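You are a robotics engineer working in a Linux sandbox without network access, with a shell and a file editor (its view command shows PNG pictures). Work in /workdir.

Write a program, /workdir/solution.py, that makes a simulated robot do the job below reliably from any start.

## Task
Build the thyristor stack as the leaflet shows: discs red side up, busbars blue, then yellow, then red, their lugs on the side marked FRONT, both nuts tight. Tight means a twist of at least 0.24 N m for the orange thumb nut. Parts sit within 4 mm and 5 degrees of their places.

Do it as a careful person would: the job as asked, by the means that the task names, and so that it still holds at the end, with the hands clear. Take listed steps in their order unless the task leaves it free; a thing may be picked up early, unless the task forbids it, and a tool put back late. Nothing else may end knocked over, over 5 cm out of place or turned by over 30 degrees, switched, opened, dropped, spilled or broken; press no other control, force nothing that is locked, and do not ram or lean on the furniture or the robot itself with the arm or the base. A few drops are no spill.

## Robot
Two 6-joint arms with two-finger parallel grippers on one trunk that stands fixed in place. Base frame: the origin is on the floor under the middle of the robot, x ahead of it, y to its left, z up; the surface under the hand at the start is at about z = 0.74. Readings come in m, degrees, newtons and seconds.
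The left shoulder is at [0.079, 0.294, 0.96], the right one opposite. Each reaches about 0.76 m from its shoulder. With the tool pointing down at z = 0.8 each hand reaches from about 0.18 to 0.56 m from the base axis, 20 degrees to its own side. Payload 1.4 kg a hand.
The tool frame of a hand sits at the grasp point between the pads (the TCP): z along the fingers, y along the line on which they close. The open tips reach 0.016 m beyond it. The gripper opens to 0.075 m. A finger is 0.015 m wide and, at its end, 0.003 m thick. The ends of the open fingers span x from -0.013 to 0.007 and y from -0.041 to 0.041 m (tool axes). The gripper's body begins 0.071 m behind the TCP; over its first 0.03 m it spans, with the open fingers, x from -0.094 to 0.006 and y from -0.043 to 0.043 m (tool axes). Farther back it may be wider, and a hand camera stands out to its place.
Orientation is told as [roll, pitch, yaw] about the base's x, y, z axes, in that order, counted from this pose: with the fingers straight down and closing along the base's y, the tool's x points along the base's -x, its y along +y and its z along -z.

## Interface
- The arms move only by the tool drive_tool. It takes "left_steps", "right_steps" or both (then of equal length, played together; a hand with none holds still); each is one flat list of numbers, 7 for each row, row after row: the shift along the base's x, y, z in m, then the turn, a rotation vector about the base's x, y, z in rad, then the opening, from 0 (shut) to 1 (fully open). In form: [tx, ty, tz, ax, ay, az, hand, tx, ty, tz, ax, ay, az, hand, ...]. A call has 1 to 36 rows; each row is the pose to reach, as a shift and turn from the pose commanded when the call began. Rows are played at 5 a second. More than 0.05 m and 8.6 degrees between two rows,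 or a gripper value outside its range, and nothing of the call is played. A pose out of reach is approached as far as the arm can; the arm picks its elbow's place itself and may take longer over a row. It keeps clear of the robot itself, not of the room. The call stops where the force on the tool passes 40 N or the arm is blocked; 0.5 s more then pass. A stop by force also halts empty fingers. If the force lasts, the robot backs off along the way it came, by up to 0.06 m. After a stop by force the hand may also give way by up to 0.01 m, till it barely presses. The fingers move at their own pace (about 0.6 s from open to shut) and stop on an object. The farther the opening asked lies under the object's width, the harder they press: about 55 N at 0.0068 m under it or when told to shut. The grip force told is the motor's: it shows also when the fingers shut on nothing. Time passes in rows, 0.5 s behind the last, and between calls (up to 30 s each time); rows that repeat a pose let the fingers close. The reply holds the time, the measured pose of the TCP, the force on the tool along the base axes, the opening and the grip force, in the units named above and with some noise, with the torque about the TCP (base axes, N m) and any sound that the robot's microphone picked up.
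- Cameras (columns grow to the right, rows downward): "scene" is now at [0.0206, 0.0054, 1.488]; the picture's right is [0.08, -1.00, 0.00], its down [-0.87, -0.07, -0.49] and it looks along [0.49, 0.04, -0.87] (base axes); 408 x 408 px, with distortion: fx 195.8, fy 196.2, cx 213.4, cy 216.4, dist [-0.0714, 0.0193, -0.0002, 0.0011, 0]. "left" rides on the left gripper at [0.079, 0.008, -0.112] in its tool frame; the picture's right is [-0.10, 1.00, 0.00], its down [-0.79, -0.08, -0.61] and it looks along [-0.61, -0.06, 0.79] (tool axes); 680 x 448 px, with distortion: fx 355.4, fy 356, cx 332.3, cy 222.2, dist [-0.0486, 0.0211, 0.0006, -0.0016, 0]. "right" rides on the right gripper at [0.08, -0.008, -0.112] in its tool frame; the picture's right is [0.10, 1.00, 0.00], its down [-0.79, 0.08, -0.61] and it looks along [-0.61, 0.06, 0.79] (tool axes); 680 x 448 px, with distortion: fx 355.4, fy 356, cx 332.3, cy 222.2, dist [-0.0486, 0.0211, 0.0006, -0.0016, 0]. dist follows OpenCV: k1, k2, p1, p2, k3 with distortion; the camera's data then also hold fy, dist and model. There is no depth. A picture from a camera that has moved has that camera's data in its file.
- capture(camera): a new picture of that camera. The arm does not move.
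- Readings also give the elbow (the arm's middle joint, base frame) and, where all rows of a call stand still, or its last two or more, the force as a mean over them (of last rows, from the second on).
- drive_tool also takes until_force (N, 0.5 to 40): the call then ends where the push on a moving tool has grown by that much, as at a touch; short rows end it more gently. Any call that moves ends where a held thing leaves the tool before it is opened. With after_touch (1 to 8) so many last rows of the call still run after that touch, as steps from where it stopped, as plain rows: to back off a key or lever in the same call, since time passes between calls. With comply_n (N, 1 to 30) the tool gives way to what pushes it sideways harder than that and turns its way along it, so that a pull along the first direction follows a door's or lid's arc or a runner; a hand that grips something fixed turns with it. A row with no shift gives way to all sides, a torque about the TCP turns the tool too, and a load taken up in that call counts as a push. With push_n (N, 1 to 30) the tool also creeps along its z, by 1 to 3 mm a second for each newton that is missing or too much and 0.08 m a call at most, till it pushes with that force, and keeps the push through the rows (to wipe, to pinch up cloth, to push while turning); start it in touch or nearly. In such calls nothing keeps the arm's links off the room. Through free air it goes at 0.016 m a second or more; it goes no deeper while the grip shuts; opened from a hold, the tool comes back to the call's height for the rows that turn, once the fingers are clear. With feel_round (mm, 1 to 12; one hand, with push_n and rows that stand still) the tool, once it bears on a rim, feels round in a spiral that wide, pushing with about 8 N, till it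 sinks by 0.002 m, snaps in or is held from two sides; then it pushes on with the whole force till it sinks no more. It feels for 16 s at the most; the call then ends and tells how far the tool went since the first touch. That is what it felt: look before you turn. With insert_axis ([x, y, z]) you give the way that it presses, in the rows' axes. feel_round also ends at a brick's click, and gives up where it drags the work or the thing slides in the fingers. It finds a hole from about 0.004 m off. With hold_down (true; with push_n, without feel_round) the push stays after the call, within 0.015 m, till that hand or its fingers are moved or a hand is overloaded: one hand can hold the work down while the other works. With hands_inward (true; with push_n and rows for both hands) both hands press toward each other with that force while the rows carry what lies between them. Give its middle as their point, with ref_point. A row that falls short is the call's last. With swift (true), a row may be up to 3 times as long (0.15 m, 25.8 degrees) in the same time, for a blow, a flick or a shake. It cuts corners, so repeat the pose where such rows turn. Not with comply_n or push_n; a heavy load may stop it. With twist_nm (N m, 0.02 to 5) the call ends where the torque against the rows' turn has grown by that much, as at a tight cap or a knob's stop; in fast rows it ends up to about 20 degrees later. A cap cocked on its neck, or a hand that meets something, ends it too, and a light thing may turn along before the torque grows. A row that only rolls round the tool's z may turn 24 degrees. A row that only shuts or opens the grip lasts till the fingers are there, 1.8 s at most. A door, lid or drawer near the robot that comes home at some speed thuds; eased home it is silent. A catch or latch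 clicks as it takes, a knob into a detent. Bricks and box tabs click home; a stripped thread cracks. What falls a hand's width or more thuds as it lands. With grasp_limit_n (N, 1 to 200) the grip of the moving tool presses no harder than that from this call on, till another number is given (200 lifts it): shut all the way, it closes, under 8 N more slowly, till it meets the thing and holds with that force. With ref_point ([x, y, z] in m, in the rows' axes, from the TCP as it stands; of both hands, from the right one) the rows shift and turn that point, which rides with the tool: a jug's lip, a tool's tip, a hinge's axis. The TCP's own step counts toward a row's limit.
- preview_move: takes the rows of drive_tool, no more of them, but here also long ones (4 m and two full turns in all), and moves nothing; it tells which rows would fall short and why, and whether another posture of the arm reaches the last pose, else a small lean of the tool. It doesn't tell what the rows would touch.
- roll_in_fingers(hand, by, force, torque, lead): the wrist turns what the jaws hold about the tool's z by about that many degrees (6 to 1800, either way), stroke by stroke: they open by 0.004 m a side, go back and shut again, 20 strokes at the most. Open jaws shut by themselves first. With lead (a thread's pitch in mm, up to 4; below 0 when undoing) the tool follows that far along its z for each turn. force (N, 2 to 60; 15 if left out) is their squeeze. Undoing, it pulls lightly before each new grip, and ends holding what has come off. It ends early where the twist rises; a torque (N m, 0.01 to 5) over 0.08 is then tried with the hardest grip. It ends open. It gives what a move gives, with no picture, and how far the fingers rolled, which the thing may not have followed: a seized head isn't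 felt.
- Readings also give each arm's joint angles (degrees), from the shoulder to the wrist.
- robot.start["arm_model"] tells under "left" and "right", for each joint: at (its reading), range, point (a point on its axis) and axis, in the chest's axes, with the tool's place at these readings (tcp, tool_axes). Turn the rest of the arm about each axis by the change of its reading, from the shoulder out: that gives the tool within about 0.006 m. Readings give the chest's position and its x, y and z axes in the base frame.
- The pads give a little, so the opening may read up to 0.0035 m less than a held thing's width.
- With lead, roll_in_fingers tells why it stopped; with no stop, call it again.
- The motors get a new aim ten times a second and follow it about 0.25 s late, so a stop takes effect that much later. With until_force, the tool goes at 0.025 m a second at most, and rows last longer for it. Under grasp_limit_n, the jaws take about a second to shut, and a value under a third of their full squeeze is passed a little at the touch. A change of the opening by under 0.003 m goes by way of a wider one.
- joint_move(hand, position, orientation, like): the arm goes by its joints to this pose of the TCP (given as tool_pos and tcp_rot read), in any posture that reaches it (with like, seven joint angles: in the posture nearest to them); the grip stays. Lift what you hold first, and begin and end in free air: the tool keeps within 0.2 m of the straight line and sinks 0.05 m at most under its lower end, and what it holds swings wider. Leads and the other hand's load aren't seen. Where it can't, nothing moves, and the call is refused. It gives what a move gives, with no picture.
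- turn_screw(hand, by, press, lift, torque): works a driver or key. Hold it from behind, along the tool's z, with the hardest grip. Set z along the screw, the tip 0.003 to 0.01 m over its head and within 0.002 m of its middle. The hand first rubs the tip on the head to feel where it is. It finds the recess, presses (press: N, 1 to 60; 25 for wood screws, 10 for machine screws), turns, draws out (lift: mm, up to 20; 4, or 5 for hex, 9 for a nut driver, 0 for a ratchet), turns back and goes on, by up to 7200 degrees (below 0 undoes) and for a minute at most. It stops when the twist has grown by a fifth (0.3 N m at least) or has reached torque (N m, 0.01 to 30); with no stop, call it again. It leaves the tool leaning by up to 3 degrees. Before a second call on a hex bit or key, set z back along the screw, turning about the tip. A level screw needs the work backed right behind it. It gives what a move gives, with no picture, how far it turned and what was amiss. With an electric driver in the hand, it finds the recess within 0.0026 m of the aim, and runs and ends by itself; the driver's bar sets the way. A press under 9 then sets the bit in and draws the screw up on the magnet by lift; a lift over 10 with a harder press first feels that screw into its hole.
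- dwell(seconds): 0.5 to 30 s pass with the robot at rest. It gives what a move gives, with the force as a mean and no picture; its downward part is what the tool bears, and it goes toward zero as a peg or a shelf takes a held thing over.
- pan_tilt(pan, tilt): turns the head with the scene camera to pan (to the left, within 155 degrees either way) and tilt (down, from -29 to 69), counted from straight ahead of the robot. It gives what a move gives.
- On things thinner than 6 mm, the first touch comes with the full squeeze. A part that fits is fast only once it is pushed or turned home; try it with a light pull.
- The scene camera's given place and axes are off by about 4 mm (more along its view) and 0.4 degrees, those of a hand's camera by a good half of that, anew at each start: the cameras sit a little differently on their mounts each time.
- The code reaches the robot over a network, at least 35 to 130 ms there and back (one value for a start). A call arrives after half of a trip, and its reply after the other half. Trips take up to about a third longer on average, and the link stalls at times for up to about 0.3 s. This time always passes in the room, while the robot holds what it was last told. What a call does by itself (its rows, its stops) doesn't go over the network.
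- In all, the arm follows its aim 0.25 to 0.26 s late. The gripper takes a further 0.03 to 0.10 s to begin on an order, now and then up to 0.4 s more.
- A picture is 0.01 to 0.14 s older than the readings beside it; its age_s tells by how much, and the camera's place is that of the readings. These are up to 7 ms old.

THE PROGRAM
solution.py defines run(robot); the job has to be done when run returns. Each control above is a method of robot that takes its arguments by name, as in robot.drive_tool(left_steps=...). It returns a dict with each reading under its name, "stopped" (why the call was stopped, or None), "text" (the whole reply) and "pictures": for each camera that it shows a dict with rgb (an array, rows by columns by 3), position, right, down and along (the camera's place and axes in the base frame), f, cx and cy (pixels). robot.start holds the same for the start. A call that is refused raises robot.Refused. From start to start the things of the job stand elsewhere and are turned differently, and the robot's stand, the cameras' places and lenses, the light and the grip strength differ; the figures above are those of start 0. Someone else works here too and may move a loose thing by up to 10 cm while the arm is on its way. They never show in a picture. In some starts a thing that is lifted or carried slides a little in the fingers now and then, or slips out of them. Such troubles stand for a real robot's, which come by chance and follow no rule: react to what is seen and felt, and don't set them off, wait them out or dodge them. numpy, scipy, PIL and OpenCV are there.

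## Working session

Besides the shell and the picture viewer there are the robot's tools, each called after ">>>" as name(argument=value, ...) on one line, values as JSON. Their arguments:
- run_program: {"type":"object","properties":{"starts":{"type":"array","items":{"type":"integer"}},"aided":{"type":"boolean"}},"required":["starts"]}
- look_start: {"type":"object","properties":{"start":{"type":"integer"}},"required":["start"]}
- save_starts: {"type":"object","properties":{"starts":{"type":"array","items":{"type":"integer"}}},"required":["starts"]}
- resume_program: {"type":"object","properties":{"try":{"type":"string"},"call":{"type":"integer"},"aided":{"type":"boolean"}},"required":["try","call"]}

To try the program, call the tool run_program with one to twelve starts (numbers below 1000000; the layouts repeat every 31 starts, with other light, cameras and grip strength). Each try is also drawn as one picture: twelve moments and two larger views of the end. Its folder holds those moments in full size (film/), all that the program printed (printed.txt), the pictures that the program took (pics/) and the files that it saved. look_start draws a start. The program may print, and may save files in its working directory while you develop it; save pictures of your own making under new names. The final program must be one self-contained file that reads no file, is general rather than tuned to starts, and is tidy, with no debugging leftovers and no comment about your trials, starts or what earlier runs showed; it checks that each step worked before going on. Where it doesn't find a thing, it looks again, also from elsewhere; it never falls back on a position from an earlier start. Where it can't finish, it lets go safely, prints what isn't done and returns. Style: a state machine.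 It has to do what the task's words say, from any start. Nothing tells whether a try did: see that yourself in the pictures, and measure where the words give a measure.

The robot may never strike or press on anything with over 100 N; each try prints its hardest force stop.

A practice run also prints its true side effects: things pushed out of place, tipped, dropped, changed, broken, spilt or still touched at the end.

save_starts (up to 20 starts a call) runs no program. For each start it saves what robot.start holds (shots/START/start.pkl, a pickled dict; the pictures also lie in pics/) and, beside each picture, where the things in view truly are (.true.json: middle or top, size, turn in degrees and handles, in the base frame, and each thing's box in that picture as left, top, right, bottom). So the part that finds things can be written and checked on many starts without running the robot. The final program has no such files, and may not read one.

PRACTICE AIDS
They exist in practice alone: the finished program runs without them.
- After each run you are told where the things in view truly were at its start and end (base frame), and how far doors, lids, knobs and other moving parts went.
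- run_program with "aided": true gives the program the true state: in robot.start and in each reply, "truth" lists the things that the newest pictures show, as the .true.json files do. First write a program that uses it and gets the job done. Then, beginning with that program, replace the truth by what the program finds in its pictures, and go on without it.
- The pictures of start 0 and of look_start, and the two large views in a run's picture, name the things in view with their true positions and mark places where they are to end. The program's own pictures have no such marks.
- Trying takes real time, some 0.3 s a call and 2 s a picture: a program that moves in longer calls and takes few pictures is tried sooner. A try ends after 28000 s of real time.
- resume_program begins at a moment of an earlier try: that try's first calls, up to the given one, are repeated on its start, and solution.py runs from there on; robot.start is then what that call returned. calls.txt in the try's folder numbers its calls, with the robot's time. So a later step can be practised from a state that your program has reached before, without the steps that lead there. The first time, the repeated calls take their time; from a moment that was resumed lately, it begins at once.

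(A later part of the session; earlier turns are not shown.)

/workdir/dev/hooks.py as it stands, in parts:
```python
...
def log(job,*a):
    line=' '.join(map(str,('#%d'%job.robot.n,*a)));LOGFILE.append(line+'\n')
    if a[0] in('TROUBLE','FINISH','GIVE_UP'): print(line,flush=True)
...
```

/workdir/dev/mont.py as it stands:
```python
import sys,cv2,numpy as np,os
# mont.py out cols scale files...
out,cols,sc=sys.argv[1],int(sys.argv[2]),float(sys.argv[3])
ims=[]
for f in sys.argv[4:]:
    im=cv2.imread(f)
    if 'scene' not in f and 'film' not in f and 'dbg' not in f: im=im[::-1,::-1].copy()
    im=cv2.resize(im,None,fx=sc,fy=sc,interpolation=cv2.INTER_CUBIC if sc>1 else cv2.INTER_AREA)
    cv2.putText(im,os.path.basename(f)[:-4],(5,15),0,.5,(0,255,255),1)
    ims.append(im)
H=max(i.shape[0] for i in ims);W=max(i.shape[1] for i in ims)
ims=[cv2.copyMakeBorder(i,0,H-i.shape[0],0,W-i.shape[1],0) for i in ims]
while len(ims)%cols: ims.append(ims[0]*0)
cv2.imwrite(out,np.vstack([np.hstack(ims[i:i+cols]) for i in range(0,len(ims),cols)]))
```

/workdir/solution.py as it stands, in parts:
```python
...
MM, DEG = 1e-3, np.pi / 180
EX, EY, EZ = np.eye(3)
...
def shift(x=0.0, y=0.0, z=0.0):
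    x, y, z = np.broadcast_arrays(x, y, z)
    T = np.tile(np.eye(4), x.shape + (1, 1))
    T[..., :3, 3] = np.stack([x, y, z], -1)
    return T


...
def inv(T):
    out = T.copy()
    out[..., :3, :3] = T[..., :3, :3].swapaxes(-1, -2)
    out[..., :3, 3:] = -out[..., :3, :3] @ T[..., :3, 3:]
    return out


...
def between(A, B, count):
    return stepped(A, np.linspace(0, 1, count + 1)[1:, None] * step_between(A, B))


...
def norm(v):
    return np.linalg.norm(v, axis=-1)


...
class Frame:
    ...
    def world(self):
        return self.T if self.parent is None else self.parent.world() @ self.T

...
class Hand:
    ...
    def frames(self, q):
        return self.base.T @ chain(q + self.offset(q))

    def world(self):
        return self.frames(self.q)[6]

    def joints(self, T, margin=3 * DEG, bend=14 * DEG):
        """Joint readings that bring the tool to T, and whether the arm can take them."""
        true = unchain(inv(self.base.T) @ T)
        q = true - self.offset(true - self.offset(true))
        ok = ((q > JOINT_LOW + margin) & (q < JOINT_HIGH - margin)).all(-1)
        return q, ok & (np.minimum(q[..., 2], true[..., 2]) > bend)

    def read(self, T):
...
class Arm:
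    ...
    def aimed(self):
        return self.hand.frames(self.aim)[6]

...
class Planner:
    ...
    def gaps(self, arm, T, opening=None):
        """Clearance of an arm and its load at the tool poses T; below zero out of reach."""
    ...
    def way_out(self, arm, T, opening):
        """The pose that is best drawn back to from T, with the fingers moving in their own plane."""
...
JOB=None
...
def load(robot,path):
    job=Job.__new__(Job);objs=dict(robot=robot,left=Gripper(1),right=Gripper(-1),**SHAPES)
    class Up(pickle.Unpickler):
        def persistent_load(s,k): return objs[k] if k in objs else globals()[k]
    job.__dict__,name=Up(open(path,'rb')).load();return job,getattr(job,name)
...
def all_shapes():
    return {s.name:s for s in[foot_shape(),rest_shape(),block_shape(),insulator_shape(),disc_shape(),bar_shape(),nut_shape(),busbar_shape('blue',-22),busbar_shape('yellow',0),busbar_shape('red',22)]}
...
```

View /workdir/m.png

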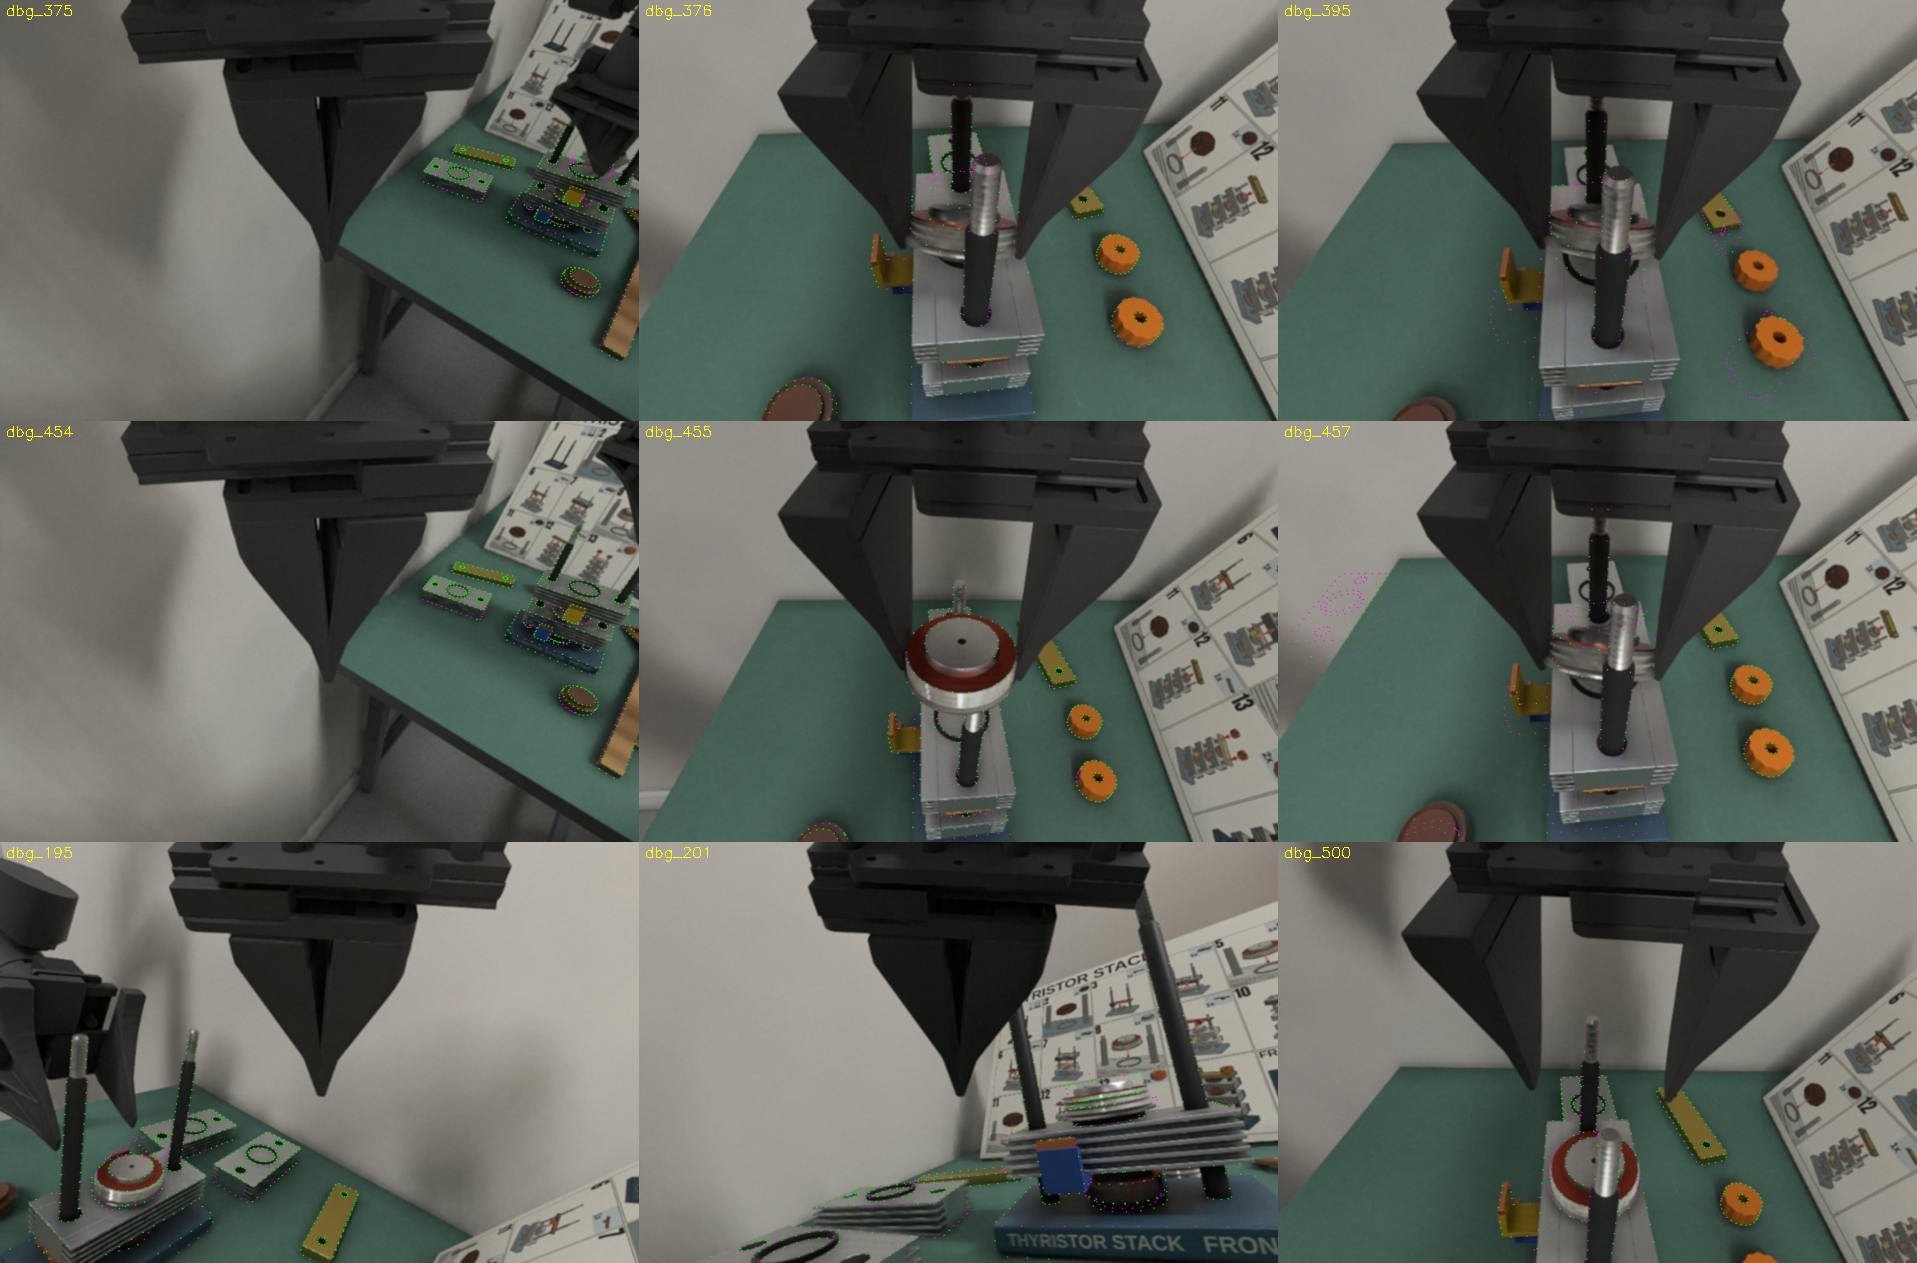

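```bash
cd /workdir; cat dev/rep.py; cat > /tmp/q1.py <<'EOF'
exec(open('/workdir/solution.py').read())
SHAPES=all_shapes()
class R0:
    n=0;truth=[]
for run,ck,ns in (('020_start9','ck_374_lower',(371,372,373,374)),('020_start9','ck_453_lower',(450,451,452,453)),('020_start9','ck_486_lower',(484,485,486)),('020_start18','ck_387_lower',(385,386,387))):
    job,_=load(R0(),f'/workdir/runs/{run}/{ck}.pkl');JOB=job;arm=job.move.arm;th=job.move.thing
    P=pickle.load(open(f'/workdir/runs/{run}/plays.pkl','rb'));B=inv(job.foot.world())
    print(run,ck)
    for p in P:
        if p['n'] in ns and p['side']==arm.side:
            print(p['n'],p['rows'],'aim',(B@arm.hand.frames(p['aim'])[6]@th.T)[:3,3]*1e3,'at',(B@arm.hand.frames(p['q'])[6]@th.T)[:3,3]*1e3,'trim',p['trim']/DEG,'dq',(p['q']-p['aim'])/DEG)
    goal=arm.aimed();e=job.planner.way_out(arm,goal,arm.opening)
    print(' gaps',job.planner.gaps(arm,between(e,goal,10))*1e3)
EOF
python3 /tmp/q1.py
```

```text
# replay helpers: exec after building solution.py
import sys,pickle,glob,os,json
exec(open('/workdir/solution.py').read())
SHAPES=all_shapes()
def captures(run):
    calls=[int(l.split()[0]) for l in open(f'/workdir/runs/{run}/calls.txt') if l.split()[-1]=='capture']
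    pics=[f for f in sorted(glob.glob(f'/workdir/runs/{run}/pics/*.png'),key=lambda f:int(os.path.basename(f).split('_')[0])) if not os.path.basename(f).startswith('000')]
    assert len(calls)==len(pics),(len(calls),len(pics));return dict(zip(calls,pics))
def picdata(f):
    d=json.load(open(f[:-4]+'.json'));d['rgb']=cv2.imread(f)[:,:,::-1].copy();return d
class Rep:
    class Refused(Exception): pass
    def __init__(s,run): s.run=run;s.caps=captures(run);s.n=0;s.truth=[];s.plays=pickle.load(open(f'/workdir/runs/{run}/plays.pkl','rb'))
    def capture(s,camera): return dict(pictures={camera:picdata(s.caps[s.n])})
def at(run,n):
    """the job just before the look of call n"""
    global JOB
    r=Rep(run);cks=[(int(os.path.basename(f).split('_')[1]),os.path.getmtime(f),f) for f in glob.glob(f'/workdir/runs/{run}/ck_*.pkl')]
    k,_,f=max(c for c in cks if c[0]<n);job,_=load(r,f);JOB=job;r.n=n
    for a in job.arms:
        p=[p for p in r.plays if p['side']==a.side and p['n']<n]
        if p: a.reading=a.hand.place@chain(p[-1]['q'])[6];a.hand.read(a.reading);a.opening=p[-1]['op'];a.aim=p[-1]['aim']
    return job,[a for a in job.arms if a.side in r.caps[n]][0]
020_start9 ck_374_lower
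371 16 aim [ 40.53  -7.05 213.47] at [ 14.15   0.29 215.14] trim [ 0.01 -0.05  0.03 -0.12  0.02  0.06] dq [ 0.08  0.79 -1.64 -4.93  0.1  -0.05]
372 1 aim [ 40.38  -7.03 213.5 ] at [ 32.03  -4.96 212.47] trim [-0.03 -0.7   1.36  2.61 -0.04  0.08] dq [ 0.01 -1.05  2.22 -3.32  0.15 -0.07]
373 1 aim [ 40.38  -7.03 213.5 ] at [ 43.57  -8.97 208.7 ] trim [-0.05 -0.9   1.6   3.59 -0.11  0.12] dq [ 0.06 -2.19  5.22 -2.67  0.13  0.05]
374 11 aim [ -1.27   0.1  122.88] at [ 11.31  -3.85 118.87] trim [-0.05 -0.9   1.6   3.59 -0.11  0.12] dq [ 0.    0.63 -0.17  2.79 -0.03  0.37]
 gaps [18.    9.   -1.5  -6.18 -4.5  -1.5   2.12  6.   10.5  10.61]
020_start9 ck_453_lower
450 16 aim [ 39.5   -7.22 213.85] at [ 25.35  -3.23 211.98] trim [ 0.14 -0.01  0.11 -0.62 -0.08 -0.02] dq [ 0.12  0.65 -0.72 -2.73  0.   -0.31]
451 1 aim [ 39.34  -7.17 213.81] at [ 34.74  -6.92 210.09] trim [ 0.07 -0.51  0.76  0.86 -0.08  0.14] dq [ 0.28 -0.26  1.38 -1.89 -0.35  0.19]
452 1 aim [ 39.34  -7.17 213.81] at [ 35.77  -5.7  213.48] trim [-0.08 -0.81  0.8   1.44  0.09  0.06] dq [-0.08 -0.67  1.32 -1.71  0.13 -0.06]
453 11 aim [ -1.59   0.47 122.89] at [ 22.81  -5.82 182.61] trim [-0.08 -0.81  0.8   1.44  0.09  0.06] dq [-0.09 -6.67 -1.14  8.03 -0.55  0.2 ]
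 gaps [18.    9.   -1.5  -6.   -4.5  -1.5   3.35  6.   10.5  10.5 ]
020_start9 ck_486_lower
485 14 aim [ -3.06   1.27 203.36] at [ -3.87   0.93 201.39] trim [ 0.04 -0.09 -0.2   0.25  0.    0.03] dq [ 0.05  0.89 -1.23  0.67  0.1  -0.25]
486 9 aim [ -2.99   1.36 123.36] at [ -1.95  -0.34 120.35] trim [ 0.04 -0.09 -0.2   0.25  0.    0.03] dq [ 0.16  0.35 -0.02  0.23  0.01 -0.12]
 gaps [15.66 11.02 10.17 10.17 10.61  8.87  8.75  8.87  8.75  8.75]
020_start18 ck_387_lower
386 29 aim [ 38.86 -14.17 214.64] at [ 40.7  -14.54 214.44] trim [ 0.08  0.05 -0.24  0.14  0.05  0.14] dq [-0.02 -0.57  1.03 -0.38 -0.01 -0.01]
387 11 aim [ -1.     0.46 123.52] at [ 26.25  -9.19 184.21] trim [ 0.08  0.05 -0.24  0.14  0.05  0.14] dq [ 0.04 -6.05 -2.74 10.31 -0.05 -0.02]
 gaps [18.    9.   -1.5  -7.5  -4.24 -2.12  2.12  5.61  6.    6.  ]
```

```bash
cd /workdir; cat > /tmp/q2.py <<'EOF'
exec(open('/workdir/solution.py').read())
SHAPES=all_shapes()
class R0:
    n=0;truth=[]
np.set_printoptions(precision=0)
for run,ck in (('020_start9','ck_374_lower'),('020_start18','ck_387_lower')):
    job,_=load(R0(),f'/workdir/runs/{run}/{ck}.pkl');JOB=job;arm=job.move.arm;T=arm.aimed()
    back = np.cross(T[:3, 1], EZ)
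    angles = np.array([0, 25, 50, 70, 85, -25, -50]) * DEG
    back *= -np.sign(back @ (T[:3, 2] - T[:3, 0])) / norm(back)
    steps = np.outer(np.cos(angles), EZ) + np.outer(np.sin(angles), back)
    distances = np.arange(1, 16) * 10 * MM
    poses = shift(*(steps[:, None] * distances[:, None]).reshape(-1, 3).T) @ T
    print(job.planner.gaps(arm,poses,arm.opening).reshape(7,-1).clip(-.099)*1e3);print(arm.hand.joints(poses[:15:2])[0]/DEG)
EOF
python3 /tmp/q2.py; grep -n "" runs/020_start9/calls.txt | sed -n 371,374p | cut -c1-200
```

```text
[[ 10. -99. -99. -99. -99. -99. -99. -99. -99. -99. -99. -99. -99. -99. -99.]
 [ 10.   6.   2.  -2.  -4.  -6.  -2.   9.  18.  20. -99. -99. -99. -99. -99.]
 [  6.  -2.  -7. -10. -10.  -9.  -9.  -6.  -2.   8.  18.  20.  20.  20.  20.]
 [  4.  -4.  -7. -10.  -9.  -8.  -5.   4.  13.  20.  20.  20.  20.  20.  20.]
 [  4.  -4.  -9. -10. -10.  -7.  -2.   9.  14.  18.  20.  20.  20.  20.  20.]
 [-99. -99. -99. -99. -99. -99. -99. -99. -99. -99. -99. -99. -99. -99. -99.]
 [-99. -99. -99. -99. -99. -99. -99. -99. -99. -99. -99. -99. -99. -99. -99.]]
[[30. 63. 13. 78.  0. -1.]
 [30. 67. -1. 87.  0. -1.]
 [29. 65. -1. 89.  0. -1.]
 [29. 63. -1. 91.  0. -1.]
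 [29. 61. -1. 92.  0. -1.]
 [29. 60. -0. 94.  0. -1.]
 [29. 58. -0. 96.  1. -1.]
 [29. 56. -0. 98.  1. -1.]]
[[  6.   6.   9.  13. -99. -99. -99. -99. -99. -99. -99. -99. -99. -99. -99.]
 [  6.   6.   2.  -2.  -4.  -7.  -2.   9.  18.  20. -99. -99. -99. -99. -99.]
 [  6.  -2.  -7.  -7.  -8.  -7.  -6.  -2.   3.  13.  20.  20.  20.  20.  20.]
 [  5.  -3.  -7. -10.  -9.  -6.   2.   7.  13.  20.  20.  20.  20.  20.  20.]
 [  4.  -5.  -7. -10.  -7.  -4.   3.   6.   7.   9.  14.  18.  20.  20.  20.]
 [  6.   4. -99. -99. -99. -99. -99. -99. -99. -99. -99. -99. -99. -99. -99.]
 [  4.  -2. -99. -99. -99. -99. -99. -99. -99. -99. -99. -99. -99. -99. -99.]]
[[ 28.  53.  32.  75.  -3.   2.]
 [ 28.  54.  25.  80.  -3.   2.]
 [ 28.  57.  16.  87.  -3.   2.]
 [ 28.  63.  -1.  98.  -3.   2.]
 [ 28.  61.  -1. 100.  -3.   2.]
 [ 28.  59.  -1. 101.  -3.   2.]
 [ 28.  58.  -1. 103.  -3.   2.]
 [ 28.  56.  -1. 105.  -3.   2.]]
371:371 590.3 s drive_tool
372:372 591.1 s drive_tool
373:373 591.9 s drive_tool
374:374 595.0 s drive_tool
```

```bash
cd /workdir; rm -f m.png; python3 dev/mont.py m.png 3 0.47 runs/020_start20/dbg_{036,056,072}.jpg runs/020_start9/dbg_{038,058}.jpg runs/020_start18/dbg_{029,046,057,066}.jpg; cat > /tmp/q3.py <<'EOF'
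import re,glob,numpy as np
rows=[]
for f in sorted(glob.glob('/workdir/runs/0[12][089]_*/log.txt')):
    L=open(f).read().split('\n');state=''
    for a,b in zip(L,L[1:]):
        m=re.match(r'#\d+ ([A-Z_]+) ',a)
        if m: state=m.group(1)
        ma,mb=[re.match(r'#(\d+)  look (.).*\| (....) ([\d.]+)/(\d+)/\S+ true-est \[(.*?)\] tilt (\d+)',x) for x in(a,b)]
        if ma and mb and int(mb.group(1))==int(ma.group(1))+1 and ma.group(2)!=mb.group(2) and state in('LOWER','CHECK','THREAD'):
            sa,ca,sb,cb=float(ma.group(4)),int(ma.group(5)),float(mb.group(4)),int(mb.group(5))
            rows.append((ma.group(3),state,round((sa*ca+sb*cb)/max(ca+cb,1),2),sa,ca,sb,cb,f.split('/')[-2],ma.group(1)))
for nm in sorted(set(r[0] for r in rows)):
    for st in('LOWER','CHECK','THREAD'):
        R=sorted([r for r in rows if r[0]==nm and r[1]==st],key=lambda r:r[2])
        if R: print(nm,st,len(R),'median',R[len(R)//2][2],'lowest',[r[2:] for r in R[:(7 if nm in('disc','insu') else 2)]])
EOF
python3 /tmp/q3.py
```

```text
blue LOWER 14 median 0.82 lowest [(0.74, 0.71, 49, 0.78, 40, '019_start8', '76'), (0.77, 0.75, 48, 0.8, 40, '020_start20', '90')]
blue CHECK 7 median 0.76 lowest [(0.65, 0.68, 44, 0.62, 58, '019_start8', '90'), (0.73, 0.76, 37, 0.71, 55, '020_start18', '143')]
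clam LOWER 13 median 0.88 lowest [(0.77, 0.69, 51, 0.89, 35, '020_start9', '670'), (0.77, 0.71, 52, 0.86, 35, '020_start9', '673')]
clam CHECK 5 median 0.77 lowest [(0.73, 0.78, 51, 0.68, 59, '020_start9', '684'), (0.74, 0.81, 52, 0.67, 58, '019_start8', '341')]
cool LOWER 46 median 0.76 lowest [(0.54, 0.43, 87, 1.0, 20, '018_start0', '144'), (0.58, 0.55, 42, 0.62, 32, '020_start18', '294')]
cool CHECK 18 median 0.88 lowest [(0.74, 0.64, 72, 0.82, 89, '020_start20', '259'), (0.78, 0.63, 71, 0.89, 102, '020_start9', '163')]
disc LOWER 39 median 0.7 lowest [(0.43, 0.48, 27, 0.39, 41, '020_start9', '381'), (0.44, 0.64, 14, 0.37, 43, '020_start9', '392'), (0.45, 0.47, 34, 0.44, 41, '020_start9', '375'), (0.54, 0.57, 37, 0.52, 44, '020_start9', '270'), (0.59, 0.63, 38, 0.55, 40, '020_start9', '274'), (0.61, 0.72, 25, 0.56, 50, '020_start9', '407'), (0.61, 0.62, 24, 0.6, 40, '020_start9', '491')]
disc CHECK 13 median 0.73 lowest [(0.48, 0.71, 56, 0.26, 61, '020_start6', '157'), (0.51, 0.85, 27, 0.36, 61, '020_start20', '172'), (0.56, 0.72, 29, 0.48, 61, '020_start18', '231'), (0.64, 0.69, 42, 0.59, 44, '019_start3', '186'), (0.66, 0.69, 55, 0.64, 61, '020_start9', '283'), (0.71, 0.75, 48, 0.67, 61, '020_start9', '537'), (0.73, 0.79, 48, 0.68, 62, '020_start18', '410')]
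insu LOWER 38 median 0.76 lowest [(0.59, 0.62, 21, 0.57, 47, '019_start3', '426'), (0.6, 0.62, 26, 0.58, 43, '019_start8', '302'), (0.62, 0.64, 33, 0.6, 42, '020_start9', '647'), (0.63, 0.71, 21, 0.59, 44, '019_start3', '431'), (0.65, 0.77, 30, 0.58, 48, '020_start18', '57'), (0.66, 0.54, 37, 0.74, 53, '020_start18', '49'), (0.67, 0.75, 28, 0.62, 48, '019_start8', '299')]
insu CHECK 12 median 0.75 lowest [(0.59, 0.66, 50, 0.54, 65, '020_start9', '71'), (0.65, 0.71, 49, 0.61, 64, '020_start20', '71'), (0.69, 0.73, 52, 0.66, 65, '019_start8', '310'), (0.71, 0.68, 50, 0.73, 66, '019_start8', '63'), (0.72, 0.8, 54, 0.66, 64, '019_start3', '439'), (0.74, 0.76, 50, 0.73, 62, '020_start18', '82'), (0.75, 0.72, 64, 0.8, 45, '018_start0', '81')]
red  LOWER 12 median 0.84 lowest [(0.66, 0.65, 51, 0.67, 30, '020_start9', '572'), (0.7, 0.67, 51, 0.76, 29, '020_start9', '569')]
red  CHECK 6 median 0.8 lowest [(0.75, 0.7, 37, 0.78, 58, '020_start9', '585'), (0.78, 0.82, 56, 0.74, 54, '020_start20', '316')]
thum THREAD 30 median 0.85 lowest [(0.69, 0.74, 19, 0.65, 26, '020_start20', '581'), (0.79, 0.81, 16, 0.78, 18, '019_start3', '515')]
yell LOWER 50 median 0.82 lowest [(0.6, 0.62, 21, 0.59, 51, '020_start6', '289'), (0.63, 0.58, 19, 0.65, 54, '020_start6', '258')]
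yell CHECK 6 median 0.79 lowest [(0.66, 0.73, 45, 0.58, 36, '020_start20', '229'), (0.71, 0.79, 39, 0.66, 56, '019_start8', '170')]
```

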